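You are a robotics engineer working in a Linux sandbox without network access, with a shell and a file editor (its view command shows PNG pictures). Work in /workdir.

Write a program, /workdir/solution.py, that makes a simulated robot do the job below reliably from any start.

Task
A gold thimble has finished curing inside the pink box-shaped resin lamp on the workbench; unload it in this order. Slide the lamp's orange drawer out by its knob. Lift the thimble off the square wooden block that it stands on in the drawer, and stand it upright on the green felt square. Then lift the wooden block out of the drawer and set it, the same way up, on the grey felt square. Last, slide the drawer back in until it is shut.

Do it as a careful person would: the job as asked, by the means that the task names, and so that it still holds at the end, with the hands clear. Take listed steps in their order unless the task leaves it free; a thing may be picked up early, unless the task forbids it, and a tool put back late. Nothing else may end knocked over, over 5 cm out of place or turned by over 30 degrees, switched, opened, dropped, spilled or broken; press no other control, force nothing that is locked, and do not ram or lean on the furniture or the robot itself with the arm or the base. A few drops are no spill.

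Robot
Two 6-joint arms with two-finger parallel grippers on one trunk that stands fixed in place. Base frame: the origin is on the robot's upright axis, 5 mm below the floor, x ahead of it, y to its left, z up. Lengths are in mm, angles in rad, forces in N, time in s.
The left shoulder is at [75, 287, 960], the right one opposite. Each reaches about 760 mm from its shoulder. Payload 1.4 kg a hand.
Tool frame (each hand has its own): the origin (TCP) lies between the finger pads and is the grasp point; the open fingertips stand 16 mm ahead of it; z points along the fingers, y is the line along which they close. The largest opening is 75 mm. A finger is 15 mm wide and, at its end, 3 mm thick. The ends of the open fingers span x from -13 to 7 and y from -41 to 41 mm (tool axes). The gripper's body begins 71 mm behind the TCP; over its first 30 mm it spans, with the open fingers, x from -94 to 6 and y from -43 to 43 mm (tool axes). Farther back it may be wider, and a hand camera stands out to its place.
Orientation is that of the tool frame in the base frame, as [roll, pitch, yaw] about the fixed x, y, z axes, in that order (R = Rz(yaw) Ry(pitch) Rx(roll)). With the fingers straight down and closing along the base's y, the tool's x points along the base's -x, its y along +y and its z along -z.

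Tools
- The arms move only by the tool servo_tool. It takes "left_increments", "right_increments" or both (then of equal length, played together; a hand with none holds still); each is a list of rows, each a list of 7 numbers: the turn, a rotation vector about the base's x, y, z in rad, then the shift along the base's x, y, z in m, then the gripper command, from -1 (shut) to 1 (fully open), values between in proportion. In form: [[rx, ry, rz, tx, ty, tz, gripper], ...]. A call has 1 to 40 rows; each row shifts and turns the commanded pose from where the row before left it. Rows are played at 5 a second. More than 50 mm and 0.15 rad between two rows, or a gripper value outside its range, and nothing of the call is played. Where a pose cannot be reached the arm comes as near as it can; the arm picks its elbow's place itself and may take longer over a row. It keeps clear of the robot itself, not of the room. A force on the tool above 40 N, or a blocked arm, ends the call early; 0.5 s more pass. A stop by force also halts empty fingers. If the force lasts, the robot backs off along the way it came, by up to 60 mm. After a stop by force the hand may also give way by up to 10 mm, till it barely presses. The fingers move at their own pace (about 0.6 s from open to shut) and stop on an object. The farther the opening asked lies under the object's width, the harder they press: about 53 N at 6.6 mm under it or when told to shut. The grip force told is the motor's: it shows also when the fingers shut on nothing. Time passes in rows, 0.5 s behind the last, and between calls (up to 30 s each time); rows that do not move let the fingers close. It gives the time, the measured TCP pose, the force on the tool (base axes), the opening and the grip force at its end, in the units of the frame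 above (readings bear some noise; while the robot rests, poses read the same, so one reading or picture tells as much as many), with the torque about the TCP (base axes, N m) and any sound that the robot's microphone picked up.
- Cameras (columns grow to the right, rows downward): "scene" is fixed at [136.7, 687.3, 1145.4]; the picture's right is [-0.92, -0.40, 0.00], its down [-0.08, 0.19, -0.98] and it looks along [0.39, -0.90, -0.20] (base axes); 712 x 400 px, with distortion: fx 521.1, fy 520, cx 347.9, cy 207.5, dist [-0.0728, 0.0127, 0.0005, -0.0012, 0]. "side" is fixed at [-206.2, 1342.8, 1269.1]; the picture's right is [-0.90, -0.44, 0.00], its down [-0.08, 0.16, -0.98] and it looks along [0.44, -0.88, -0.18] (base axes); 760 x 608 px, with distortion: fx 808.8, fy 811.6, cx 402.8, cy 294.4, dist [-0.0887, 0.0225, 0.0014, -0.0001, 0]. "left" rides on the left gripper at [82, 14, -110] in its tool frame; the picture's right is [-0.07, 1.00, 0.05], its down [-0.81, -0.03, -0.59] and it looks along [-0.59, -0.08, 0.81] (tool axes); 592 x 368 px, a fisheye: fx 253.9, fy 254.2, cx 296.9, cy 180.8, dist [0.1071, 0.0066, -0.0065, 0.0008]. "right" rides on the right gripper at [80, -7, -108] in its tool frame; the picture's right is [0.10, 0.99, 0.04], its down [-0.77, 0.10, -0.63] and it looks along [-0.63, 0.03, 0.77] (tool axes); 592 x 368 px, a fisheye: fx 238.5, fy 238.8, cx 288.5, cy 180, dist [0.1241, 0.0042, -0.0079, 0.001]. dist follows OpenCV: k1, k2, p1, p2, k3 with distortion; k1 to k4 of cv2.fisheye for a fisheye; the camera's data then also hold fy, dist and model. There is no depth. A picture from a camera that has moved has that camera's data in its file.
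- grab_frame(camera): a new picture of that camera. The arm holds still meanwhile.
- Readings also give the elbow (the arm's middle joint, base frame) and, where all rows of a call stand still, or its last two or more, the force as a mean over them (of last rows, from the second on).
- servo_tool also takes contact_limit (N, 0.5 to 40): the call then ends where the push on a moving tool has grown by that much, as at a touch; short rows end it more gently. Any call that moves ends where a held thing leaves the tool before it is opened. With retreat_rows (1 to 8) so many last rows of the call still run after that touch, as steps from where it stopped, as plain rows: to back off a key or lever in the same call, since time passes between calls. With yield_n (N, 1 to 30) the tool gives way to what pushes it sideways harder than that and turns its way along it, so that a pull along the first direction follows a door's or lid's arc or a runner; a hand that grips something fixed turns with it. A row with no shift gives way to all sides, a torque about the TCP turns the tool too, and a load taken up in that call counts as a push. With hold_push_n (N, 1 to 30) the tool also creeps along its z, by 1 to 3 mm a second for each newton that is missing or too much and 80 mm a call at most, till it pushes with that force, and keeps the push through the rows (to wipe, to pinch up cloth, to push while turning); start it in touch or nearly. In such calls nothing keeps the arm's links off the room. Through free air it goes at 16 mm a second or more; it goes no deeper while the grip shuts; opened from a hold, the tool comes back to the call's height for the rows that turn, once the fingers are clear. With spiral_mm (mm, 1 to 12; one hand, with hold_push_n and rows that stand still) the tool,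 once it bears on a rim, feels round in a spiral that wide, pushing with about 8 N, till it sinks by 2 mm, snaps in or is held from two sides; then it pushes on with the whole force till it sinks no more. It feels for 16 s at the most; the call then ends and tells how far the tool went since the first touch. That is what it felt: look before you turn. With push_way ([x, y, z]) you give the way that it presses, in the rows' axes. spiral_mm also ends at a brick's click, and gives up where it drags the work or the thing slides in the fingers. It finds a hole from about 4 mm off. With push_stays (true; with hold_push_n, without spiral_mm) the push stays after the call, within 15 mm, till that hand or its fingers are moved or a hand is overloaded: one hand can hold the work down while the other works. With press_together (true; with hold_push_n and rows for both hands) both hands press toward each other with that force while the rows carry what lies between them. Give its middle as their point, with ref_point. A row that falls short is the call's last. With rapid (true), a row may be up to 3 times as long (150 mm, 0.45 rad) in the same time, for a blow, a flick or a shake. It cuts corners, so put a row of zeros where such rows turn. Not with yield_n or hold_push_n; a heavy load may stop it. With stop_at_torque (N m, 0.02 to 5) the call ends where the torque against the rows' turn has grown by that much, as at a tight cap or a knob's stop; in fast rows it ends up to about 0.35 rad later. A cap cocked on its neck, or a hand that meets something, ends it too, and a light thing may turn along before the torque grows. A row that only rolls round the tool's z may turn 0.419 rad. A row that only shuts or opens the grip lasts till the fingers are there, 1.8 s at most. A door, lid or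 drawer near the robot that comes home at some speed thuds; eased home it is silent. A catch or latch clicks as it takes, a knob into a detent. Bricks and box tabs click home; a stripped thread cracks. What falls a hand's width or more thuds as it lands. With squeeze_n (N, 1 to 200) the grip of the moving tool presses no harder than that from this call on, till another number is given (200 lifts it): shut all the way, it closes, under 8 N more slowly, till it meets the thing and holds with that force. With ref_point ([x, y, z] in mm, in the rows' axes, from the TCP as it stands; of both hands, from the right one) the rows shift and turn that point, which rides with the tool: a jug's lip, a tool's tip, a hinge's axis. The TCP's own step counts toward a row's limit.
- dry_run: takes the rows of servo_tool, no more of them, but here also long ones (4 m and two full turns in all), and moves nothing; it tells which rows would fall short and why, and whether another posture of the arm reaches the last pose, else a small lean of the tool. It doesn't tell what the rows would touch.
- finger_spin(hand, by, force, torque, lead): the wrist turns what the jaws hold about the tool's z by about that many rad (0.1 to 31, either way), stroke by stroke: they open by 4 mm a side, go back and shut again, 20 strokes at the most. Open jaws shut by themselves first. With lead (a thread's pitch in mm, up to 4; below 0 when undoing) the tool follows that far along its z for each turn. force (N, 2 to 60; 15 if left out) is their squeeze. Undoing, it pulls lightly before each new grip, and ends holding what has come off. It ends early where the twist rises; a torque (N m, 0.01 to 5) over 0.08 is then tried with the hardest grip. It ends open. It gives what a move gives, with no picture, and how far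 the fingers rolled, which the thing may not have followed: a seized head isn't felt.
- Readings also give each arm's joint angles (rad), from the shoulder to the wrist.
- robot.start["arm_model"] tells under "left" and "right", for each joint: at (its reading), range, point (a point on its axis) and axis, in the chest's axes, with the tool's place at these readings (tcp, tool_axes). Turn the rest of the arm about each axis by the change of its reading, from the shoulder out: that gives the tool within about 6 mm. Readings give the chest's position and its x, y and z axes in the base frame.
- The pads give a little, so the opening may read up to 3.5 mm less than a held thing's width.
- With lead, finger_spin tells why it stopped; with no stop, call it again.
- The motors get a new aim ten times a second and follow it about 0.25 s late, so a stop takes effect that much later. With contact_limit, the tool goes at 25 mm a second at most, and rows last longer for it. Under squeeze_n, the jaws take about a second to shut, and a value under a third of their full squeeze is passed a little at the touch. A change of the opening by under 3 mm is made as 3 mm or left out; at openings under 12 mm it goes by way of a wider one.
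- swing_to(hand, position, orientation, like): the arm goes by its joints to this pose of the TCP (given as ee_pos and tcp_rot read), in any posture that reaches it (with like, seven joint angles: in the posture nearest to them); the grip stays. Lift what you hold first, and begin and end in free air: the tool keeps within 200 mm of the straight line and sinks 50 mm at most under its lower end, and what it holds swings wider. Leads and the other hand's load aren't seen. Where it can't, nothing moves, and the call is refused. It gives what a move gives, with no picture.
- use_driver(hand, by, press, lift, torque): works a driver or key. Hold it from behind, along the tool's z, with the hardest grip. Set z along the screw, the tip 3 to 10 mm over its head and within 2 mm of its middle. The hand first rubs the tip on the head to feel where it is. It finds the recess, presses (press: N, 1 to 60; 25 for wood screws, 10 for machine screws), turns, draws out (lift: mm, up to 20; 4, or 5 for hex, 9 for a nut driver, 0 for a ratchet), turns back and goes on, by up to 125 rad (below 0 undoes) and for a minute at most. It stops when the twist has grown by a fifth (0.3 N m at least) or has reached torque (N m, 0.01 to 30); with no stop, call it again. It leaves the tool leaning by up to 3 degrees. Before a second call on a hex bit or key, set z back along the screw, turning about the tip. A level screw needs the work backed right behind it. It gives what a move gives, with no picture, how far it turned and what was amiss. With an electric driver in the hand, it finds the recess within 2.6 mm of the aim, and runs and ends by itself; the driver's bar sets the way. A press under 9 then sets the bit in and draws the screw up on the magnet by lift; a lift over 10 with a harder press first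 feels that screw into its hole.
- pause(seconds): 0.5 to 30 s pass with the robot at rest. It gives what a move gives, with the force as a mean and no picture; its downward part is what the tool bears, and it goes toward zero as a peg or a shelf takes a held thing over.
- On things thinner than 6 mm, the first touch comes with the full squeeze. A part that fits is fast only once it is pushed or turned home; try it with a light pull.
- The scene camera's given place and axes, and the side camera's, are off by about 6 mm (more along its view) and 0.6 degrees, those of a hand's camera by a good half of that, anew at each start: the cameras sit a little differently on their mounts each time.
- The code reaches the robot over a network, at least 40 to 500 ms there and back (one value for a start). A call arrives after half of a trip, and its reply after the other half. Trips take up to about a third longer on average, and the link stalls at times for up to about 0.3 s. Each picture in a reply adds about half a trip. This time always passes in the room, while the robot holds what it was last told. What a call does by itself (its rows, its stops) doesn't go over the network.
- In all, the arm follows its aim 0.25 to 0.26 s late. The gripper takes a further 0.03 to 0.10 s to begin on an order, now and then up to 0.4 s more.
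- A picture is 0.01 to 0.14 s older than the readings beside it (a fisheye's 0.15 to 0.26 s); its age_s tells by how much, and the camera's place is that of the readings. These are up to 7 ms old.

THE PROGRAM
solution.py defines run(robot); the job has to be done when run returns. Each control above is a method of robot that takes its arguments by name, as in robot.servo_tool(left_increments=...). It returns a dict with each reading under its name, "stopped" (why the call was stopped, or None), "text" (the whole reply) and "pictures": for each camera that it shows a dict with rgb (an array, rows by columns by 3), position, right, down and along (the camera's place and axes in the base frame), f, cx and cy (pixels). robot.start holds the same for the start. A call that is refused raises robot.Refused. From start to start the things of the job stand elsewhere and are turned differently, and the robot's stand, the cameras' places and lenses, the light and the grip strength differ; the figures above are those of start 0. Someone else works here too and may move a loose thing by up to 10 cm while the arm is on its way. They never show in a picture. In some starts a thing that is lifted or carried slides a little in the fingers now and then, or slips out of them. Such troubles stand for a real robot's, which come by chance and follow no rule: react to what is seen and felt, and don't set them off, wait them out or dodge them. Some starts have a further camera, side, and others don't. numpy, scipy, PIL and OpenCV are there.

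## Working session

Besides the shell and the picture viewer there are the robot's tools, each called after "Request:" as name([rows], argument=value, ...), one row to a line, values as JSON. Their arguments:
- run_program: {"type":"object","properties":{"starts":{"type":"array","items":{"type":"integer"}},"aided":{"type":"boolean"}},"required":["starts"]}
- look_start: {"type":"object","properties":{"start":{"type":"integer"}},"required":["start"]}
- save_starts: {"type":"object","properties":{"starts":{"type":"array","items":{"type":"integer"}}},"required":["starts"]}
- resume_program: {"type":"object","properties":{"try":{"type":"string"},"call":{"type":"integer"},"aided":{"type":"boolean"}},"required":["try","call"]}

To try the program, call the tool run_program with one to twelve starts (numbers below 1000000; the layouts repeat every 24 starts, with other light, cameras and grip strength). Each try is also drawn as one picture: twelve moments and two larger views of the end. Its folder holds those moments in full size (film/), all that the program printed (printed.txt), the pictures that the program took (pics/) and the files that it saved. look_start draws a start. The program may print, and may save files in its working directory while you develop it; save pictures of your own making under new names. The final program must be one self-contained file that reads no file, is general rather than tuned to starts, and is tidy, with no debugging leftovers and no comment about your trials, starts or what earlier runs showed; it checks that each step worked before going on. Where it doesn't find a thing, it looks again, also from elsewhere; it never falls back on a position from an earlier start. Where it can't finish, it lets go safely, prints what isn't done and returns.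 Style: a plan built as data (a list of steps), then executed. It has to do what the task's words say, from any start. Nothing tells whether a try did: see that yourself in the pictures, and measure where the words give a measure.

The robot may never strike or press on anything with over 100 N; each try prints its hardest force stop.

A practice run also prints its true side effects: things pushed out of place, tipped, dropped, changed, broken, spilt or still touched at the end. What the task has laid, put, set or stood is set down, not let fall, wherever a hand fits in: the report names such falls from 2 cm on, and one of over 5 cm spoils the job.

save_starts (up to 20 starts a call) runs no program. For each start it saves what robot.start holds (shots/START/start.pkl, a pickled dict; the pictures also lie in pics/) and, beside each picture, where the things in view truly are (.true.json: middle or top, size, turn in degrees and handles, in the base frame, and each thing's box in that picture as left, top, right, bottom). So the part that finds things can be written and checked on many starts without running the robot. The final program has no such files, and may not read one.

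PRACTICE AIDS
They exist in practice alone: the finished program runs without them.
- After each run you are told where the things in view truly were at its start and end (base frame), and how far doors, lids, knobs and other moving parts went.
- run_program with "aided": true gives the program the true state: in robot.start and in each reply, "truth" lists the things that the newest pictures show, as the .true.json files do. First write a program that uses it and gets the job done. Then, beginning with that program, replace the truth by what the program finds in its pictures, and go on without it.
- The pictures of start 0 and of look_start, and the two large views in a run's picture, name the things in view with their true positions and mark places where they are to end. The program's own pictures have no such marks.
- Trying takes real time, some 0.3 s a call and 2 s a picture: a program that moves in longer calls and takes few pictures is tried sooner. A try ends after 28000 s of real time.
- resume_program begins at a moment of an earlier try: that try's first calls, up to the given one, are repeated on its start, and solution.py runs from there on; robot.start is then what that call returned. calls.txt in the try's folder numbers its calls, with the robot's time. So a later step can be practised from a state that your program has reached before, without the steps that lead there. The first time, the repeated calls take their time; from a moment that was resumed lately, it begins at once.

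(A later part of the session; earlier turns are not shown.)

```bash
cd /workdir; cat > summ.py <<'E'
import json,glob,sys,pickle,numpy as np
from scipy.spatial.transform import Rotation as Rot
def load(s):
    th={}
    for f in glob.glob(f'shots/{s}/pics/*.true.json'):
        for t in json.load(open(f))['things']:
            th[(t['name'],tuple(t['centre']))]=t
    return list(th.values()),pickle.load(open(f'shots/{s}/start.pkl','rb'))
if __name__=='__main__':
  for s in sys.argv[1:]:
    th,d=load(s)
    tr=[t for t in th if t['name']=='resin lamp tray'][0]
    fe=sorted([t for t in th if t['name']=='felt patch'],key=lambda t:t['centre'][1])
    tb=[t['size'] for t in th if t['name']=='thimble']
    bl=[(t['size'],np.subtract(t['centre'],tr['centre']).tolist()) for t in th if t['name']=='printing block']
    cams=[]
    for h in('left','right'):
        R=Rot.from_euler('xyz',d[h+'_tcp_rot']).as_matrix();p=d['pictures'][h]
        cams.append((R.T@(p['position']-d[h+'_ee_pos'])).round().astype(int).tolist()+[round(np.degrees(np.arctan2(-(R.T@p['along'])[0],(R.T@p['along'])[2])))])
    print(s,[int(v) for v in tr['handles'][0]],tr['axis'][1],tr['now'],[[int(v) for v in f['centre'][:2]] for f in fe],tb,cams,[int(v) for v in d['left_ee_pos']+d['right_ee_pos']],'side' in d['pictures'],[b for b in bl if b[0]!=[50,50,24]])
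E
python3 summ.py $(seq 0 25) 48 49
python3 -c "
from PIL import Image
W=Image.new('RGB',(534*4,300*4))
for i,s in enumerate(list(range(12,26))+[48,49]):
    im=Image.open(f'shots/{s}/pics/000_scene.png').resize((534,300))
    W.paste(im,((i%4)*534,(i//4)*300))
W.save('m.png')"
```

```text
0 [659, 19, 900] 0.03 0.0 [[470, -148], [552, 174]] [[21.0, 20.0, 21.0]] [[81, 15, -109, 36], [80, -7, -108, 39]] [255, 94, 1027, 246, -115, 1027] True []
1 [597, 10, 894] -0.09 0.0 [[455, -229], [424, 137]] [] [[77, 3, -103, 41], [83, -4, -109, 42]] [265, 455, 1019, 296, -149, 1021] True []
2 [599, -104, 892] 0.09 0.0 [[383, -257], [520, 7]] [[21.0, 20.0, 21.0]] [[84, 5, -108, 38], [82, -12, -109, 37]] [266, 69, 1018, 277, -181, 1018] True []
3 [631, -38, 897] -0.02 0.0 [[412, -173], [502, 70]] [[19.0, 18.0, 21.0]] [[82, 15, -108, 35], [88, -7, -111, 42]] [259, 85, 1024, 295, -161, 1027] True []
4 [623, -105, 892] 0.11 0.0 [[446, -286], [536, 5]] [[20.0, 19.0, 24.0]] [[84, 10, -107, 36], [83, -6, -107, 36]] [260, 76, 1019, 280, -181, 1019] True []
5 [658, 84, 889] -0.11 0.0 [[485, -178], [466, 180]] [] [[77, 10, -105, 36], [87, -11, -110, 41]] [294, 158, 1016, 264, -63, 1016] True []
6 [636, 29, 885] -0.05 0.0 [[431, -229], [522, 219]] [] [[87, 14, -107, 35], [78, -13, -108, 34]] [289, 167, 1012, 254, -101, 1011] True []
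7 [654, 44, 889] -0.01 0.0 [[451, -162], [508, 184]] [] [[84, 9, -110, 34], [85, -9, -110, 40]] [289, 161, 1015, 302, -143, 1016] True []
8 [645, 13, 901] -0.11 0.0 [[472, -150], [510, 247]] [[19.0, 18.0, 23.0]] [[84, 5, -105, 40], [84, -3, -110, 35]] [253, 97, 1028, 307, -300, 884] True []
9 [645, -44, 903] 0.02 0.0 [[538, -86], [438, 94]] [] [[79, 4, -105, 39], [80, -8, -109, 38]] [306, 300, 1031, 305, -153, 1032] True []
10 [663, 82, 896] -0.11 0.0 [[500, -93], [526, 288]] [] [[86, 11, -108, 40], [85, -13, -109, 41]] [316, 235, 1022, 264, -68, 1022] True []
11 [683, 39, 904] -0.12 0.0 [[583, -201], [534, 200]] [] [[79, 3, -104, 35], [83, -4, -108, 33]] [253, 97, 1030, 254, -95, 1030] True []
12 [682, -38, 895] -0.03 0.0 [[559, -244], [589, 60]] [[20.0, 19.0, 21.0]] [[80, 13, -108, 40], [81, -7, -107, 34]] [256, 96, 1021, 288, -169, 1021] True []
13 [601, 55, 887] -0.03 0.0 [[407, -197], [486, 258]] [[21.0, 20.0, 23.0]] [[83, 8, -105, 36], [85, -5, -107, 39]] [293, 159, 1013, 249, -106, 1013] True []
14 [669, -10, 905] -0.03 0.0 [[471, -156], [540, 220]] [[18.0, 17.0, 23.0]] [[85, 7, -104, 39], [89, -8, -111, 33]] [246, 118, 1031, 247, -123, 1034] True []
15 [654, -63, 897] 0.07 0.0 [[452, -193], [463, 72]] [] [[82, 15, -107, 40], [86, -3, -108, 41]] [264, 63, 1024, 290, -160, 1023] True []
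16 [636, 0, 901] -0.07 0.0 [[546, -41], [497, 235]] [] [[82, 8, -109, 42], [83, -8, -107, 41]] [252, 106, 1027, 250, -110, 1027] True []
17 [610, -44, 890] 0.08 0.0 [[492, -56], [483, 98]] [[21.0, 20.0, 23.0]] [[85, 10, -108, 41], [82, -12, -107, 35]] [253, 103, 1017, 292, -159, 1017] True []
18 [634, 12, 896] 0.04 0.0 [[479, -119], [524, 218]] [[20.0, 19.0, 23.0]] [[80, 9, -106, 42], [84, -8, -107, 36]] [302, 145, 1023, 249, -110, 1023] True []
19 [662, 27, 902] -0.12 0.0 [[574, 8], [521, 218]] [] [[88, 9, -107, 36], [85, -11, -109, 35]] [249, 108, 1028, 252, -107, 1029] True []
20 [600, -39, 895] -0.01 0.0 [[396, -224], [407, 85]] [[21.0, 20.0, 23.0]] [[82, 10, -109, 38], [79, -10, -107, 40]] [251, 104, 1022, 280, -179, 1021] True []
21 [651, -37, 903] 0.08 0.0 [[424, -167], [549, 0]] [[19.0, 18.0, 23.0]] [[79, 5, -107, 39], [80, -12, -106, 42]] [257, 86, 1029, 249, -110, 1028] True []
22 [659, 56, 894] -0.08 0.0 [[546, -152], [487, 158]] [] [[84, 16, -108, 41], [84, -6, -105, 40]] [250, 108, 1020, 263, -67, 1021] True []
23 [631, 24, 903] -0.02 0.0 [[478, -209], [485, 131]] [[18.0, 17.0, 21.0]] [[78, 12, -106, 36], [80, -14, -111, 39]] [292, 160, 1030, 298, -157, 1033] True []
24 [659, 19, 900] 0.03 0.0 [[470, -148], [552, 174]] [] [[79, 6, -108, 34], [82, -4, -106, 41]] [289, 165, 1027, 250, -110, 1026] True []
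25 [597, 10, 894] -0.09 0.0 [[455, -229], [424, 137]] [[20.0, 19.0, 22.0]] [[84, 13, -108, 40], [81, -12, -107, 34]] [254, 100, 1021, 292, -157, 1021] True []
48 [659, 19, 900] 0.03 0.0 [[470, -148], [552, 174]] [[21.0, 20.0, 21.0]] [[82, 9, -107, 33], [80, -10, -108, 41]] [298, 148, 1027, 299, -146, 1027] True []
49 [597, 10, 894] -0.09 0.0 [[456, -229], [424, 137]] [[20.0, 19.0, 22.0]] [[80, 5, -104, 33], [86, -9, -111, 40]] [299, 149, 1021, 254, -99, 1021] True []
```

View /workdir/m.png

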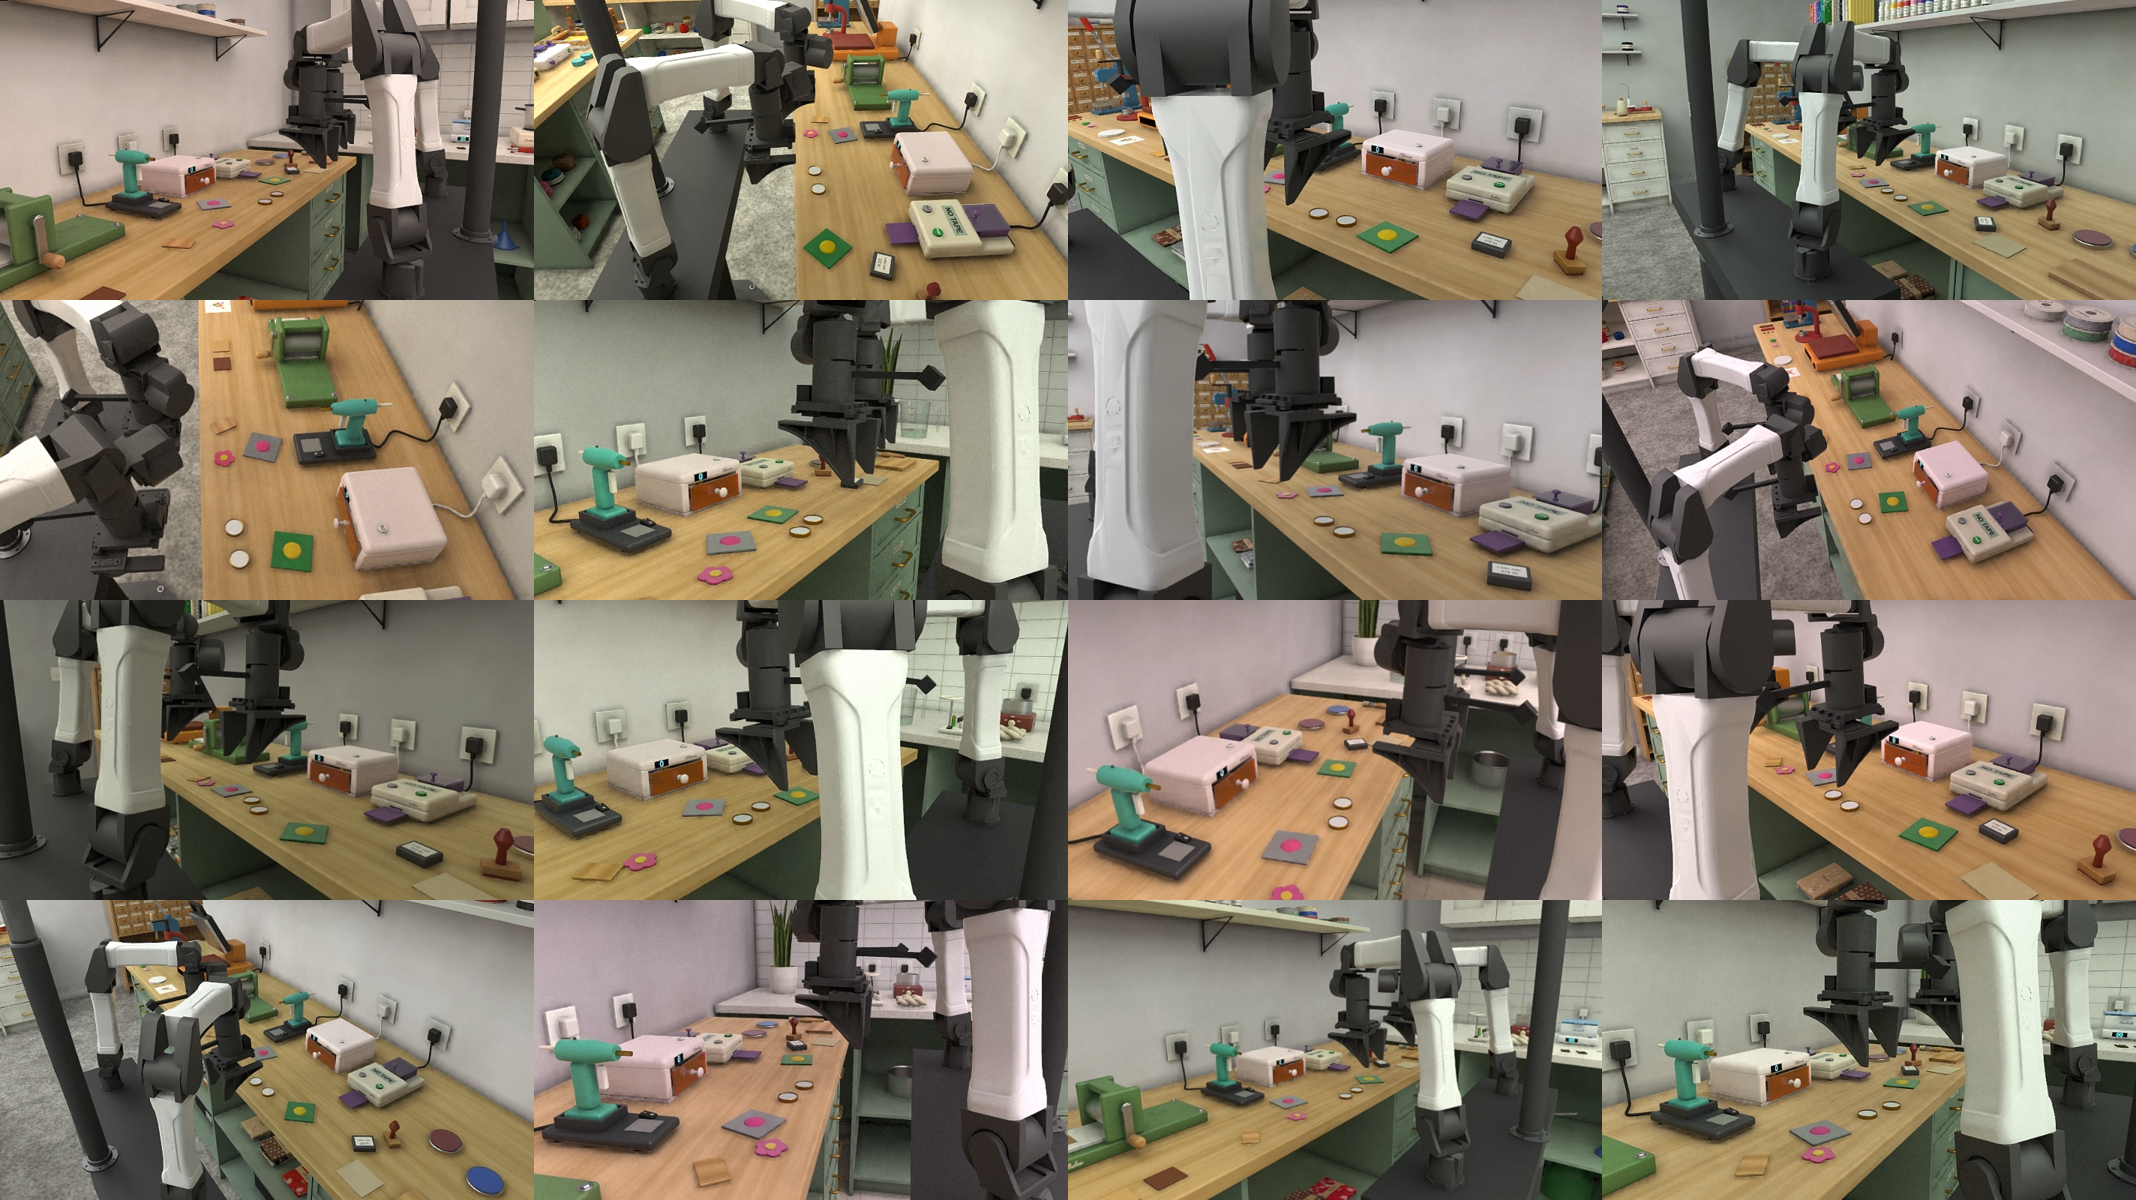

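```bash
cd /workdir; cat > kin.py <<'E'
import numpy as np
from scipy.spatial.transform import Rotation as Rot
def rot(v): return Rot.from_rotvec(v).as_matrix()
def tool_rot(pitch,yaw,roll=0.):
    return rot([0,0,yaw])@rot([0,-pitch,0])@np.diag([-1.,1,-1])@rot([0,0,roll])
class Kin:
    def __init__(s,m,chest):
        k=[i for i,r in enumerate(m['range']) if r[1]>r[0]]; s.k=k
        s.q0=np.array(m['at'])[k]; s.rng=np.array(m['range'])[k]
        s.pt=np.array(m['point'])[k]+chest; s.ax=np.array(m['axis'])[k]; s.ax/=np.linalg.norm(s.ax,axis=1)[:,None]
        s.p0=np.array(m['tcp'])+chest; s.R0=Rot.from_matrix(np.array(m['tool_axes']).T).as_matrix()
    def fk(s,q):
        R=np.eye(3);t=np.zeros(3);P=[];A=[]
        for i in range(6):
            P.append(R@s.pt[i]+t);A.append(R@s.ax[i])
            r=rot(s.ax[i]*(q[i]-s.q0[i])); t=t+R@(s.pt[i]-r@s.pt[i]); R=R@r
        p=R@s.p0+t;P=np.array(P);A=np.array(A)
        return p,R@s.R0,np.vstack([np.cross(A,p-P).T,A.T*200]),P
    def ik(s,p,R,q=None):
        q=np.array([0.4,0.8,1.2,0.5,1.57,0.]) if q is None else q.copy()
        for it in range(60):
            pp,RR,J,_=s.fk(q)
            e=np.r_[p-pp,200*Rot.from_matrix(R@RR.T).as_rotvec()]
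            if np.linalg.norm(e)<0.3: return q
            dq=J.T@np.linalg.solve(J@J.T+25*np.eye(6),e)
            q=np.clip(q+dq*min(1,0.4/np.abs(dq).max()),s.rng[:,0],s.rng[:,1])
        return None
E
cat > reach.py <<'E'
from kin import *
from summ import load
th,d=load(0)
K={h:Kin(d['arm_model'][h],np.array(d['chest position'])) for h in('left','right')}
k=K['left']
print(k.R0, Rot.from_euler('xyz',d['left_tcp_rot']).as_matrix())
for q3 in(0.035,0.1,0.2,0.3,0.5,0.7):
    q=k.q0.copy();q[2]=q3;P=k.fk(q)[3];print(q3,np.linalg.norm(P[3]-P[1]))
def minp(h,p,yaw):
    for pit in range(0,91,3):
        y=yaw if yaw is not None else np.arctan2(p[1]-K[h].pt[0][1],p[0]-60)
        q=K[h].ik(p,tool_rot(np.radians(pit),y))
        if q is not None and q[2]>0.2: return pit
    return 99
for s in range(24):
    th,d=load(s)
    tr=[t for t in th if t['name']=='resin lamp tray'][0]
    fe=sorted([t for t in th if t['name']=='felt patch'],key=lambda t:t['centre'][1])
    kn=np.array(tr['handles'][0]);ax=np.array(tr['axis']);yaw=np.arctan2(-ax[1],-ax[0])
    tb=kn+ax*(105-76)+[0,0,15];bl=tb-[0,0,20]
    g=np.array(fe[0]['centre'])+[0,0,16];y=np.array(fe[1]['centre'])+[0,0,20]
    f=lambda p,yw:'%2d/%2d'%(minp('left',p,yw),minp('right',p,yw))
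    print('%2d'%s,'knob',f(kn,yaw),'rad',f(kn,None),'| thimble al',f(tb,yaw),'rad',f(tb,None),'green',f(g,None),'| block',f(bl,yaw),'rad',f(bl,None),'grey',f(y,None))
E
python3 reach.py
```

```text
[[-0.99999143  0.00248586 -0.00331048]
 [ 0.00251391  0.99996075 -0.0084955 ]
 [ 0.00328923 -0.00850374 -0.99995843]] [[-0.99999423  0.00156682 -0.00301357]
 [ 0.00159265  0.99996186 -0.00858776]
 [ 0.003      -0.00859251 -0.99995858]]
0.035 513.5637862202236
0.1 515.00954703916
0.2 516.1718733157045
0.3 516.0447014082052
0.5 511.92636374584504
0.7 502.69574818219803
 0 knob 51/57 rad 48/51 | thimble al 45/54 rad 42/48 green 33/ 0 | block 45/51 rad 42/45 grey 12/51
 1 knob 39/39 rad 36/39 | thimble al 36/36 rad 30/33 green 45/ 0 | block 33/33 rad 30/33 grey  0/24
 2 knob 57/30 rad 51/27 | thimble al 51/24 rad 45/24 green 42/ 0 | block 51/21 rad 45/21 grey 21/21
 3 knob 54/42 rad 48/39 | thimble al 48/36 rad 42/36 green 30/ 0 | block 48/36 rad 42/33 grey  9/27
 4 knob 63/33 rad 54/33 | thimble al 57/30 rad 51/27 green 57/ 0 | block 54/27 rad 48/27 grey 24/24
 5 knob 45/66 rad 42/60 | thimble al 39/60 rad 36/54 green 42/ 0 | block 39/57 rad 36/54 grey  0/39
 6 knob 45/51 rad 42/48 | thimble al 39/45 rad 36/42 green 42/ 0 | block 39/45 rad 36/42 grey  3/54
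 7 knob 48/60 rad 45/54 | thimble al 42/54 rad 39/48 green 33/ 0 | block 39/54 rad 36/48 grey  0/45
 8 knob 51/51 rad 45/48 | thimble al 48/45 rad 42/42 green 36/ 0 | block 45/45 rad 39/42 grey  0/60
 9 knob 57/45 rad 51/42 | thimble al 54/42 rad 48/39 green 36/15 | block 51/39 rad 45/36 grey  0/21
10 knob 45/66 rad 42/60 | thimble al 42/60 rad 39/54 green 30/ 6 | block 39/60 rad 36/54 grey  3/75
11 knob 57/63 rad 51/60 | thimble al 51/57 rad 48/54 green 63/18 | block 51/57 rad 45/54 grey  6/54
12 knob 69/54 rad 60/51 | thimble al 60/48 rad 54/45 green 69/ 9 | block 60/45 rad 54/45 grey 27/42
13 knob 33/48 rad 30/45 | thimble al 30/45 rad 27/39 green 33/ 0 | block 27/42 rad 24/39 grey  0/57
14 knob 60/54 rad 54/51 | thimble al 54/48 rad 48/45 green 36/ 0 | block 51/48 rad 48/45 grey  9/60
15 knob 63/45 rad 57/42 | thimble al 57/42 rad 51/39 green 39/ 0 | block 54/39 rad 48/36 grey  3/21
16 knob 51/48 rad 45/45 | thimble al 45/42 rad 39/39 green 30/21 | block 45/42 rad 39/39 grey  0/54
17 knob 48/39 rad 45/33 | thimble al 42/33 rad 39/30 green 24/ 9 | block 42/30 rad 39/27 grey  3/27
18 knob 45/51 rad 42/45 | thimble al 42/45 rad 39/42 green 30/ 0 | block 39/45 rad 36/39 grey  3/57
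19 knob 54/57 rad 48/54 | thimble al 48/51 rad 42/48 green 30/33 | block 48/51 rad 42/48 grey  3/54
20 knob 48/36 rad 42/33 | thimble al 42/30 rad 36/30 green 36/ 0 | block 42/30 rad 36/27 grey  0/15
21 knob 57/48 rad 54/45 | thimble al 51/45 rad 48/39 green 30/ 0 | block 51/42 rad 45/39 grey 27/27
22 knob 48/63 rad 45/57 | thimble al 42/57 rad 39/51 green 48/12 | block 42/54 rad 39/48 grey  0/39
23 knob 45/51 rad 42/48 | thimble al 39/48 rad 36/42 green 45/ 0 | block 39/45 rad 36/42 grey  0/33
```

```bash
cd /workdir; cat > explib.py <<'E'
import pickle,time
LOG=[]
class Arm:
    def __init__(s,robot,h):
        s.r=robot;s.h=h;s.last=robot.start;s.grip=1.
        s.p,s.R=s.pose()
        s.kin=Kin(robot.start['arm_model'][h],np.array(robot.start['chest position'])) if 'arm_model' in robot.start else None
    def pose(s): return np.array(s.last[s.h+'_ee_pos']),Rot.from_euler('xyz',s.last[s.h+'_tcp_rot']).as_matrix()
    def go(s,p,R,grip=None,step=30,hold=0,tag='',**kw):
        if grip is not None:s.grip=grip
        p=np.array(p,float);d=p-s.p;w=Rot.from_matrix(R@s.R.T).as_rotvec()
        n=int(max(1,np.ceil(np.linalg.norm(d)/step),np.ceil(np.linalg.norm(w)/0.1)))
        rows=[list(w/n)+list(d/n/1000)+[s.grip]]*n+[[0]*6+[s.grip]]*hold
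        s.last=o=s.r.servo_tool(**{s.h+'_increments':rows},**kw)
        s.p,s.R=p,R
        pm,Rm=s.pose()
        print(tag,s.h,'t',o['time'],'cmd',p.round(),'err',(pm-p).round(1),np.degrees(Rot.from_matrix(Rm@R.T).as_rotvec()).round(1),'F',o[s.h+'_ft_force'],'w',o[s.h+'_grip_width'],o['stopped'],list(o['pictures']))
        return o
    def look(s,cam=None,tag=''):
        o=s.r.grab_frame(camera=cam or s.h);o=dict(o);o['tag']=tag;o['last']={k:v for k,v in s.last.items() if k!='pictures'};LOG.append(o);return o
E
cat kin.py explib.py > solution.py; cat >> solution.py <<'E'
def run(robot):
    tr=[t for t in robot.start['truth'] if t['name']=='resin lamp tray'][0]
    kn=np.array(tr['handles'][0]);ax=np.array(tr['axis']);yaw=np.arctan2(-ax[1],-ax[0])
    L=Arm(robot,'left');Rr=Arm(robot,'right');D=np.radians
    o=L.go([300,250,1050],tool_rot(0,0));print(o['text']);print(o.keys())
    Rr.go([300,-250,1050],tool_rot(0,0))
    for A,sg in((L,1),(Rr,-1)):
        A.go([420,sg*170,1080],tool_rot(D(25),-sg*D(15)));o=A.look()
    print(o['text']);print(o.keys())
    L.go(L.p,L.R);L.go(L.p,L.R)
    Rr.go([400,-250,1050],tool_rot(D(30),D(35)));Rr.look()
    R=tool_rot(D(52),yaw)
    L.go(kn+ax*150+[0,0,120],tool_rot(D(35),yaw));L.look()
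    L.go(kn+ax*100+[0,0,60],R);L.look()
    L.go(kn+ax*50+[0,0,30],R);L.look();L.look('scene');L.look('right')
    pickle.dump(LOG,open('log.pkl','wb'))
E
```

```text
(no output)
```

Request:
run_program(starts=[0], aided=true)

```text
start 0: the program ran to its end; ended at 14 s after 18 calls; force stops 0; side effects: none; picture: runs/003_start0/film.png
truly, at the start (base frame, mm): resin lamp tray middle [729.0, 17.0, 884.0], slid to 0.0 (shut 0.0, open 105.0); thimble middle [735.0, 17.0, 913.0], turned -92.0 degrees; felt patch middle [470.0, -148.0, 868.0], turned 136.0 degrees; printing block middle [735.0, 17.0, 890.0], turned -92.0 degrees; felt patch middle [552.0, 174.0, 868.0], turned -103.0 degrees; resin pendant middle [443.0, 44.0, 869.0], turned -127.0 degrees; resin pendant middle [445.0, -23.0, 869.0], turned -45.0 degrees; felt flower middle [465.0, 241.0, 868.0], turned -93.0 degrees; tape cassette middle [523.0, -343.0, 873.0], turned -36.0 degrees; chipboard tag middle [443.0, -412.0, 867.0], turned -92.0 degrees; wooden tag middle [472.0, 395.0, 868.0], turned -134.0 degrees
truly, at the end (base frame, mm): resin lamp tray middle [729.0, 17.0, 884.0], slid to 0.0 (shut 0.0, open 105.0); thimble middle [735.0, 17.0, 913.0], turned -92.0 degrees; felt patch middle [470.0, -148.0, 868.0], turned 136.0 degrees; printing block middle [735.0, 17.0, 890.0], turned -92.0 degrees; felt patch middle [552.0, 174.0, 868.0], turned -103.0 degrees; resin pendant middle [445.0, -23.0, 869.0], turned -45.0 degrees; resin pendant middle [443.0, 44.0, 869.0], turned -127.0 degrees; resin lamp start key middle [723.0, -33.0, 957.0], slid to -0.0 (shut 0.0, open 3.0); label printer text key middle [689.0, -167.0, 917.0], slid to -0.0 (shut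 0.0, open 3.0); resin lamp middle [765.0, 16.0, 910.0], turned -92.0 degrees; label printer print key middle [687.0, -237.0, 917.0], slid to -0.0 (shut 0.0, open 3.0); label printer middle [726.0, -203.0, 891.0], turned -92.0 degrees; glue gun dock power switch middle [670.0, 209.0, 890.0], turned to -10.0 degrees (shut -10.0, open 10.0); tape cassette middle [523.0, -343.0, 873.0], turned -36.0 degrees; label printer lid middle [811.0, -205.0, 921.0], turned to -0.0 degrees (shut 0.0, open 100.0); felt flower middle [465.0, 241.0, 868.0], turned -93.0 degrees
truly, parts that move: resin lamp tray slides from 0 (shut) to 105 (open) mm: 0 at the start, 0 to 0 on the way, 0 at the end; glue gun dock power switch turns from -10 (shut) to 10 (open) degrees: -10 at the start, -10 to -10 on the way, -10 at the end; label printer text key slides from 0 (shut) to 3 (open) mm: -0 at the start, -0 to -0 on the way, -0 at the end; label printer print key slides from 0 (shut) to 3 (open) mm: -0 at the start, -0 to -0 on the way, -0 at the end; resin lamp start key slides from 0 (shut) to 3 (open) mm: -0 at the start, -0 to -0 on the way, -0 at the end; glue gun trigger slides from 0 (shut) to 9 (open) mm: -0 at the start, -0 to -0 on the way, -0 at the end; label printer lid turns from 0 (shut) to 100 (open) degrees: -0 at the start, -0 to -0 on the way, -0 at the end
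 None []
time: 1.2
left_ee_pos: [274.9, 152.5, 1032.5]
left_tcp_rot: [-3.135, 0.0, 3.142]
left_ft_force: [2.6, -2.2, 1.3]
left_wrist_torque: [-0.01, -0.03, 0.0]
left_grip_width: 74.9
left_finger_force: 0.1
left_joint angles: [0.515, 0.113, 0.0, 1.496, 1.529, 1.566, 0.515]
left_elbow: [103.1, 275.0, 1222.0]
left hand out of reach, approached as far as the arm can: row 3 (row 3: joint 4 at its end (1 is at the shoulder); short by 19.0 mm and 0.0 rad)
right_ee_pos: [246.5, -115.9, 1027.2]
right_tcp_rot: [3.136, -0.002, -3.138]
right_ft_force: [-0.2, -0.2, -0.9]
right_wrist_torque: [0.03, 0.02, -0.02]
right_grip_width: 74.9
right_finger_force: 0.1
right_joint angles: [0.67, 0.099, 0.0, 1.532, 1.506, 1.566, 0.668]
right_elbow: [96.0, -271.0, 1223.0]
left joints allow a turn about the tool's z of: [2.793, -1.571]
chest position: [0.1, -0.1, 960.1]
chest axes: [[1.0, 0.0, 0.0], [0.0, 1.0, 0.0], [0.0, 0.0, 1.0]]
dict_keys(['stopped', 'text', 'time', 'left_ee_pos', 'left_tcp_rot', 'left_ft_force', 'left_wrist_torque', 'left_grip_width', 'left_finger_force', 'left_joint angles', 'left_elbow', 'left hand out of reach, approached as far as the arm can', 'right_ee_pos', 'right_tcp_rot', 'right_ft_force', 'right_wrist_torque', 'right_grip_width', 'right_finger_force', 'right_joint angles', 'right_elbow', "left joints allow a turn about the tool's z of", 'chest position', 'chest axes', 'truth', 'pictures'])
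 right t 2.2 cmd [ 300. -250. 1050.] err [-33.5  91.  -16.9] [0.2 0.  0. ] F [2.6, 1.9, -0.7] w 74.9 None []
 left t 4.0 cmd [ 420.  170. 1080.] err [-31.2 -93.1 -14.2] [-0.4  0.3 -0. ] F [-5.3, 5.1, -5.5] w 74.9 None []
 right t 5.9 cmd [ 420. -170. 1080.] err [-38.5  85.9 -15.8] [ 0.6  0.5 -0.3] F [-1.8, -2.2, -1.0] w 74.9 None []
taken
dict_keys(['stopped', 'text', 'taken', 'truth', 'pictures', 'tag', 'last'])
 left t 6.9 cmd [ 420.  170. 1080.] err [-31.2 -93.1 -14.1] [-0.5  0.3 -0.1] F [-3.1, 2.7, -3.0] w 74.9 None []
 left t 7.7 cmd [ 420.  170. 1080.] err [-31.2 -93.1 -14.1] [-0.5  0.3 -0.1] F [-4.4, 4.1, -4.6] w 74.9 None []
 right t 9.1 cmd [ 400. -250. 1050.] err [-34.5  90.9 -17.7] [-0.1  0.5  0.1] F [3.5, 3.1, 3.4] w 74.9 None []
 left t 11.0 cmd [ 509.   24. 1020.] err [-45.7 -65.2   5.4] [-1.3  0.9 -3.2] F [-1.6, 2.1, 0.3] w 74.9 None []
 left t 12.3 cmd [559.  22. 960.] err [-47.5 -68.9 -14.3] [ 0.9  3.  -3.1] F [4.5, -6.1, 2.1] w 74.9 None []
 left t 13.5 cmd [609.  20. 930.] err [-49.  -65.5  -1.4] [ 0.8  1.9 -2.7] F [-10.7, 7.4, -2.5] w 74.9 None []
```

```bash
cd /workdir; ls -R runs/003_start0 | head -70; cat runs/003_start0/calls.txt | cut -c1-200 | head -8; cat > mont.py <<'E'
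import sys,glob
from PIL import Image,ImageDraw
def mont(files,cols=3,out='m.png',w=592,h=368):
    W=Image.new('RGB',(w*cols,h*((len(files)+cols-1)//cols)))
    for i,f in enumerate(files):
        im=Image.open(f).convert('RGB') if isinstance(f,str) else Image.fromarray(f)
        k=min(w/im.size[0],h/im.size[1]);im=im.resize((int(im.size[0]*k),int(im.size[1]*k)),Image.LANCZOS)
        if isinstance(f,str):ImageDraw.Draw(im).text((3,3),f[-32:],fill=(255,255,0))
        W.paste(im,((i%cols)*w,(i//cols)*h))
    W.save(out)
if __name__=='__main__': mont(sys.argv[2:],int(sys.argv[1]))
E
python3 mont.py 3 $(ls runs/003_start0/pics/*.png | grep -v 000_)
```

```text
runs/003_start0:
calls.txt
film
film.png
log.pkl
pics
printed.txt
solution.py

runs/003_start0/film:
00_0s.png
01_0s.png
02_6s.png
03_6s.png
04_6s.png
05_11s.png
06_11s.png
07_14s.png
08_14s.png
09_14s.png
10_14s.png
11_14s.png

runs/003_start0/pics:
000_left.json
000_left.png
000_right.json
000_right.png
000_scene.json
000_scene.png
000_side.json
000_side.png
004_left.json
004_left.png
007_right.json
007_right.png
011_right.json
011_right.png
014_left.json
014_left.png
016_left.json
016_left.png
018_left.json
018_left.png
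019_scene.json
019_scene.png
020_right.json
020_right.png
1 1.2 s servo_tool
2 2.2 s servo_tool
3 4.0 s servo_tool
4 4.1 s grab_frame
5 5.9 s servo_tool
6 6.0 s grab_frame
7 6.9 s servo_tool
8 7.7 s servo_tool
```

View /workdir/m.png

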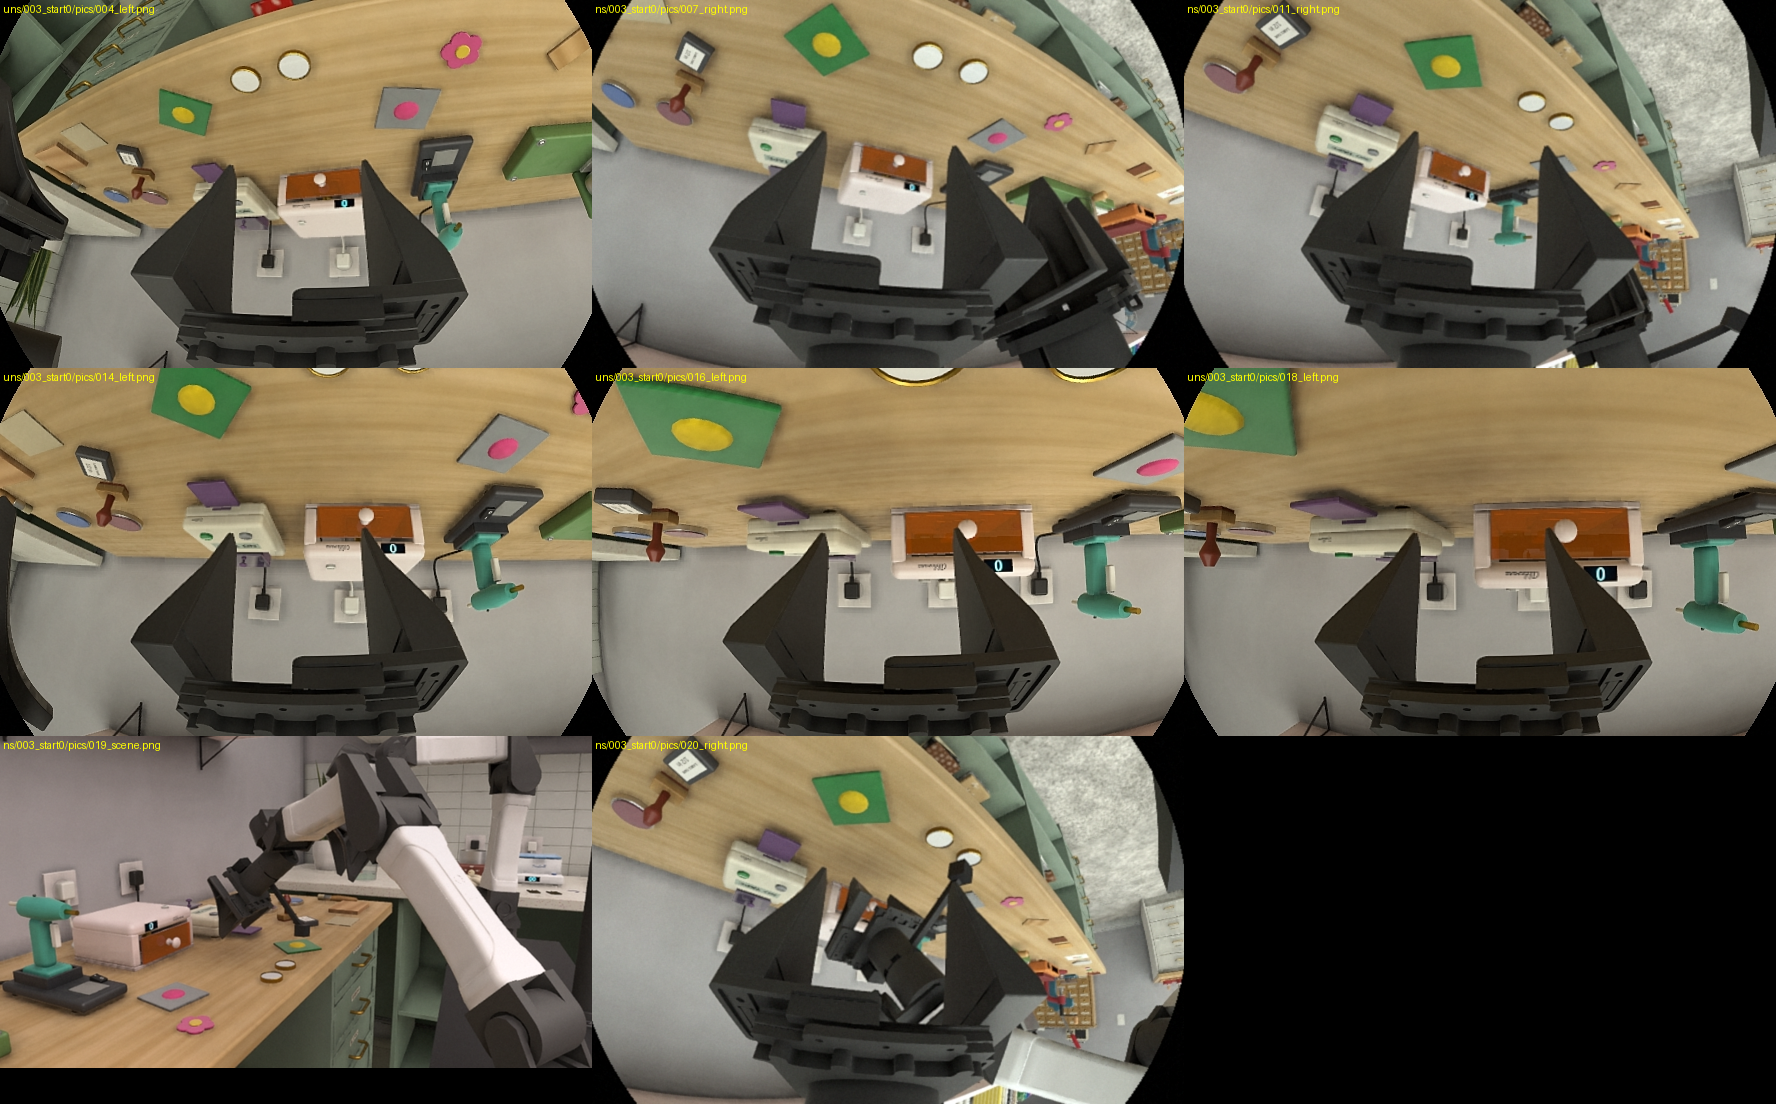

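```bash
cd /workdir; python3 - <<'E'
s=open('explib.py').read()
s=s.replace("""        print(tag,s.h,'t'""","""        q=np.array(o[s.h+'_joint angles'])[s.kin.k];qc=s.kin.ik(p,R,q);qm=s.kin.ik(pm,Rm,q)
        MOV.append(dict(h=s.h,p=p,R=R,q=q,qc=qc,qm=qm,o=dict(o),tag=tag))
        if any('reach' in k for k in o):print('OUT OF REACH',[v for k,v in o.items() if 'reach' in k])
        if VERB:print(tag,s.h,'t'""").replace("LOG=[]","LOG=[];MOV=[];VERB=False").replace(",list(o['pictures']))",")")
open('explib.py','w').write(s)
E
cat kin.py explib.py > solution.py; cat >> solution.py <<'E'
def run(robot):
    tr=[t for t in robot.start['truth'] if t['name']=='resin lamp tray'][0]
    kn=np.array(tr['handles'][0]);ax=np.array(tr['axis']);yaw=np.arctan2(-ax[1],-ax[0])
    L=Arm(robot,'left');Rr=Arm(robot,'right');D=np.radians
    rng=np.random.default_rng(0)
    for A,sg in((L,1),(Rr,-1)):
        A.go([380,sg*260,1060],tool_rot(D(25),-sg*D(25)));A.look()
    for A,sg in((L,1),(Rr,-1)):
        n=0
        while n<14:
            p=kn+ax*rng.uniform(40,220)+[0,rng.uniform(-60,120)*sg,rng.uniform(25,130)]
            R=tool_rot(D(rng.uniform(20,55)),yaw-sg*D(rng.uniform(-5,25)))
            q=A.kin.ik(p,R)
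            if q is None or q[2]<0.45 or q[3]>1.45:continue
            A.go(p,R,hold=1);n+=1
            if n<9:A.look()
        for k in range(3):
          for d in (3,3,3,3,-3,-3,-3,-3,-3,-3,-3,-3,3,3,3,3):
            A.go(A.p+np.eye(3)[k]*d,A.R,tag='small')
        A.go([380,sg*260,1060],tool_rot(D(25),-sg*D(25)));A.look()
    pickle.dump((LOG,MOV,dict(robot.start)),open('log.pkl','wb'))
E
```

```text
(no output)
```

Request:
run_program(starts=[0,3,7], aided=true)

```text
start 0: the program ran to its end; ended at 139 s after 148 calls; force stops 0; side effects: none; picture: runs/004_start0/film.png
truly, at the start (base frame, mm): resin lamp tray middle [729.0, 17.0, 884.0], slid to 0.0 (shut 0.0, open 105.0); thimble middle [735.0, 17.0, 913.0], turned -92.0 degrees; felt patch middle [470.0, -148.0, 868.0], turned 136.0 degrees; printing block middle [735.0, 17.0, 890.0], turned -92.0 degrees; felt patch middle [552.0, 174.0, 868.0], turned -103.0 degrees; resin pendant middle [443.0, 44.0, 869.0], turned -127.0 degrees; resin pendant middle [445.0, -23.0, 869.0], turned -45.0 degrees; felt flower middle [465.0, 241.0, 868.0], turned -93.0 degrees; tape cassette middle [523.0, -343.0, 873.0], turned -36.0 degrees; chipboard tag middle [443.0, -412.0, 867.0], turned -92.0 degrees; wooden tag middle [472.0, 395.0, 868.0], turned -134.0 degrees
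truly, at the end (base frame, mm): resin lamp tray middle [729.0, 17.0, 884.0], slid to 0.0 (shut 0.0, open 105.0); thimble middle [735.0, 17.0, 913.0], turned -92.0 degrees; felt patch middle [470.0, -148.0, 868.0], turned 136.0 degrees; printing block middle [735.0, 17.0, 890.0], turned -92.0 degrees; felt patch middle [552.0, 174.0, 868.0], turned -103.0 degrees; felt flower middle [465.0, 241.0, 868.0], turned -93.0 degrees; tape cassette middle [523.0, -343.0, 873.0], turned -36.0 degrees; chipboard tag middle [443.0, -412.0, 867.0], turned -92.0 degrees; wooden tag middle [472.0, 395.0, 868.0], turned -134.0 degrees; rubber stamp middle [591.0, -376.0, 900.0], turned -115.0 degrees; resin pendant middle [443.0, 44.0, 869.0], turned -127.0 degrees; resin pendant middle [445.0, -23.0, 869.0], turned -45.0 degrees; label printer print key middle [687.0, -237.0, 917.0], slid to -0.0 (shut 0.0, open 3.0); glue gun dock power switch middle [670.0, 209.0, 890.0], turned to -10.0 degrees (shut -10.0, open 10.0); label printer text key middle [689.0, -167.0, 917.0], slid to -0.0 (shut 0.0, open 3.0); glue gun trigger middle [721.0, 238.0, 965.0], slid to -0.0 (shut 0.0, open 9.0)
truly, parts that move: resin lamp tray slides from 0 (shut) to 105 (open) mm: 0 at the start, 0 to 0 on the way, 0 at the end; glue gun dock power switch turns from -10 (shut) to 10 (open) degrees: -10 at the start, -10 to -10 on the way, -10 at the end; glue gun trigger slides from 0 (shut) to 9 (open) mm: -0 at the start, -0 to -0 on the way, -0 at the end; label printer print key slides from 0 (shut) to 3 (open) mm: -0 at the start, -0 to -0 on the way, -0 at the end; label printer text key slides from 0 (shut) to 3 (open) mm: -0 at the start, -0 to -0 on the way, -0 at the end; resin lamp start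 key slides from 0 (shut) to 3 (open) mm: -0 at the start, -0 to -0 on the way, -0 at the end; label printer lid turns from 0 (shut) to 100 (open) degrees: -0 at the start, -0 to -0 on the way, -0 at the end

start 3: the program ran to its end; ended at 133 s after 148 calls; force stops 0; side effects: none; picture: runs/004_start3/film.png
truly, at the start (base frame, mm): resin lamp tray middle [701.0, -37.0, 881.0], slid to 0.0 (shut 0.0, open 105.0); thimble middle [706.0, -37.0, 909.0], turned -89.0 degrees; felt patch middle [412.0, -173.0, 865.0], turned 43.0 degrees; printing block middle [706.0, -37.0, 887.0], turned -89.0 degrees; felt patch middle [502.0, 70.0, 865.0], turned 30.0 degrees; resin pendant middle [436.0, -85.0, 866.0], turned -89.0 degrees; felt flower middle [421.0, 168.0, 865.0], turned -90.0 degrees; resin pendant middle [416.0, -18.0, 866.0], turned -76.0 degrees; wooden tag middle [438.0, 241.0, 865.0], turned -92.0 degrees; tape cassette middle [513.0, -321.0, 870.0], turned -72.0 degrees; label printer text key middle [669.0, -223.0, 914.0], slid to -0.0 (shut 0.0, open 3.0); glue gun dock power switch middle [632.0, 152.0, 887.0], turned to -10.0 degrees (shut -10.0, open 10.0); resin lamp start key middle [697.0, -87.0, 954.0], slid to -0.0 (shut 0.0, open 3.0); label printer print key middle [671.0, -293.0, 914.0], slid to -0.0 (shut 0.0, open 3.0); chipboard tag middle [489.0, -495.0, 864.0], turned -87.0 degrees; glue gun trigger middle [682.0, 183.0, 962.0], slid to -0.0 (shut 0.0, open 9.0)
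truly, at the end (base frame, mm): resin lamp tray middle [701.0, -37.0, 881.0], slid to 0.0 (shut 0.0, open 105.0); thimble middle [706.0, -37.0, 909.0], turned -89.0 degrees; felt patch middle [412.0, -173.0, 865.0], turned 43.0 degrees; printing block middle [706.0, -37.0, 887.0], turned -89.0 degrees; felt patch middle [523.0, -9.0, 865.0], turned 31.0 degrees; wooden tag middle [438.0, 241.0, 865.0], turned -92.0 degrees; felt flower middle [421.0, 168.0, 865.0], turned -90.0 degrees; tape cassette middle [513.0, -321.0, 870.0], turned -72.0 degrees; resin pendant middle [436.0, -85.0, 866.0], turned -89.0 degrees; resin pendant middle [416.0, -18.0, 866.0], turned -76.0 degrees; glue gun dock power switch middle [632.0, 152.0, 887.0], turned to -10.0 degrees (shut -10.0, open 10.0); chipboard tag middle [489.0, -495.0, 864.0], turned -87.0 degrees; glue gun trigger middle [682.0, 183.0, 962.0], slid to -0.0 (shut 0.0, open 9.0); label printer text key middle [669.0, -223.0, 914.0], slid to -0.0 (shut 0.0, open 3.0); label printer print key middle [671.0, -293.0, 914.0], slid to -0.0 (shut 0.0, open 3.0); leather patch middle [416.0, 538.0, 864.0], turned -89.0 degrees
truly, parts that move: resin lamp tray slides from 0 (shut) to 105 (open) mm: 0 at the start, 0 to 0 on the way, 0 at the end; label printer text key slides from 0 (shut) to 3 (open) mm: -0 at the start, -0 to -0 on the way, -0 at the end; glue gun dock power switch turns from -10 (shut) to 10 (open) degrees: -10 at the start, -10 to -10 on the way, -10 at the end; resin lamp start key slides from 0 (shut) to 3 (open) mm: -0 at the start, -0 to -0 on the way, -0 at the end; label printer print key slides from 0 (shut) to 3 (open) mm: -0 at the start, -0 to -0 on the way, -0 at the end; glue gun trigger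 slides from 0 (shut) to 9 (open) mm: -0 at the start, -0 to -0 on the way, -0 at the end; embosser crank turns from 0 (shut) to 1080 (open) degrees: 0 at the start, 0 to 0 on the way, 0 at the end; label printer lid turns from 0 (shut) to 100 (open) degrees: -0 at the start, -0 to -0 on the way, -0 at the end

start 7: the program ran to its end; ended at 165 s after 148 calls; force stops 0; side effects: none; picture: runs/004_start7/film.png
truly, at the start (base frame, mm): resin lamp tray middle [724.0, 45.0, 873.0], slid to 0.0 (shut 0.0, open 105.0); felt patch middle [451.0, -162.0, 857.0], turned -108.0 degrees; printing block middle [730.0, 45.0, 879.0], turned -89.0 degrees; felt patch middle [508.0, 184.0, 857.0], turned 177.0 degrees; resin pendant middle [447.0, 65.0, 857.0], turned -125.0 degrees; felt flower middle [443.0, 260.0, 856.0], turned -88.0 degrees; wooden tag middle [429.0, 304.0, 856.0], turned -83.0 degrees; resin pendant middle [460.0, -3.0, 857.0], turned -137.0 degrees; chipboard tag middle [463.0, -413.0, 855.0], turned -100.0 degrees; tape cassette middle [587.0, -283.0, 862.0], turned -115.0 degrees; glue gun dock power switch middle [657.0, 234.0, 878.0], turned to -10.0 degrees (shut -10.0, open 10.0); label printer text key middle [692.0, -141.0, 905.0], slid to -0.0 (shut 0.0, open 3.0); label printer print key middle [693.0, -211.0, 905.0], slid to -0.0 (shut 0.0, open 3.0); rubber stamp middle [573.0, -428.0, 889.0], turned -141.0 degrees; glue gun trigger middle [707.0, 264.0, 953.0], slid to -0.0 (shut 0.0, open 9.0); resin lamp start key middle [721.0, -6.0, 945.0], slid to -0.0 (shut 0.0, open 3.0)
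truly, at the end (base frame, mm): resin lamp tray middle [724.0, 45.0, 873.0], slid to 0.0 (shut 0.0, open 105.0); felt patch middle [451.0, -162.0, 857.0], turned -108.0 degrees; printing block middle [730.0, 45.0, 879.0], turned -89.0 degrees; felt patch middle [508.0, 184.0, 857.0], turned 177.0 degrees; felt flower middle [443.0, 260.0, 856.0], turned -88.0 degrees; wooden tag middle [429.0, 304.0, 856.0], turned -83.0 degrees; chipboard tag middle [463.0, -413.0, 855.0], turned -100.0 degrees; tape cassette middle [587.0, -283.0, 862.0], turned -115.0 degrees; resin pendant middle [447.0, 65.0, 857.0], turned -125.0 degrees; rubber stamp middle [573.0, -428.0, 889.0], turned -141.0 degrees; resin pendant middle [460.0, -3.0, 857.0], turned -137.0 degrees; glue gun dock power switch middle [657.0, 234.0, 878.0], turned to -10.0 degrees (shut -10.0, open 10.0); glue gun trigger middle [707.0, 264.0, 953.0], slid to -0.0 (shut 0.0, open 9.0); label printer print key middle [693.0, -211.0, 905.0], slid to -0.0 (shut 0.0, open 3.0); label printer text key middle [692.0, -141.0, 905.0], slid to -0.0 (shut 0.0, open 3.0); glue gun middle [732.0, 265.0, 943.0], turned -89.0 degrees
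truly, parts that move: resin lamp tray slides from 0 (shut) to 105 (open) mm: 0 at the start, 0 to 0 on the way, 0 at the end; glue gun dock power switch turns from -10 (shut) to 10 (open) degrees: -10 at the start, -10 to -10 on the way, -10 at the end; label printer text key slides from 0 (shut) to 3 (open) mm: -0 at the start, -0 to -0 on the way, -0 at the end; label printer print key slides from 0 (shut) to 3 (open) mm: -0 at the start, -0 to -0 on the way, -0 at the end; glue gun trigger slides from 0 (shut) to 9 (open) mm: -0 at the start, -0 to -0 on the way, -0 at the end; resin lamp start key slides from 0 (shut) to 3 (open) mm: -0 at the start, -0 to -0 on the way, -0 at the end; label printer lid turns from 0 (shut) to 100 (open) degrees: -0 at the start, -0 to -0 on the way, -0 at the end
```

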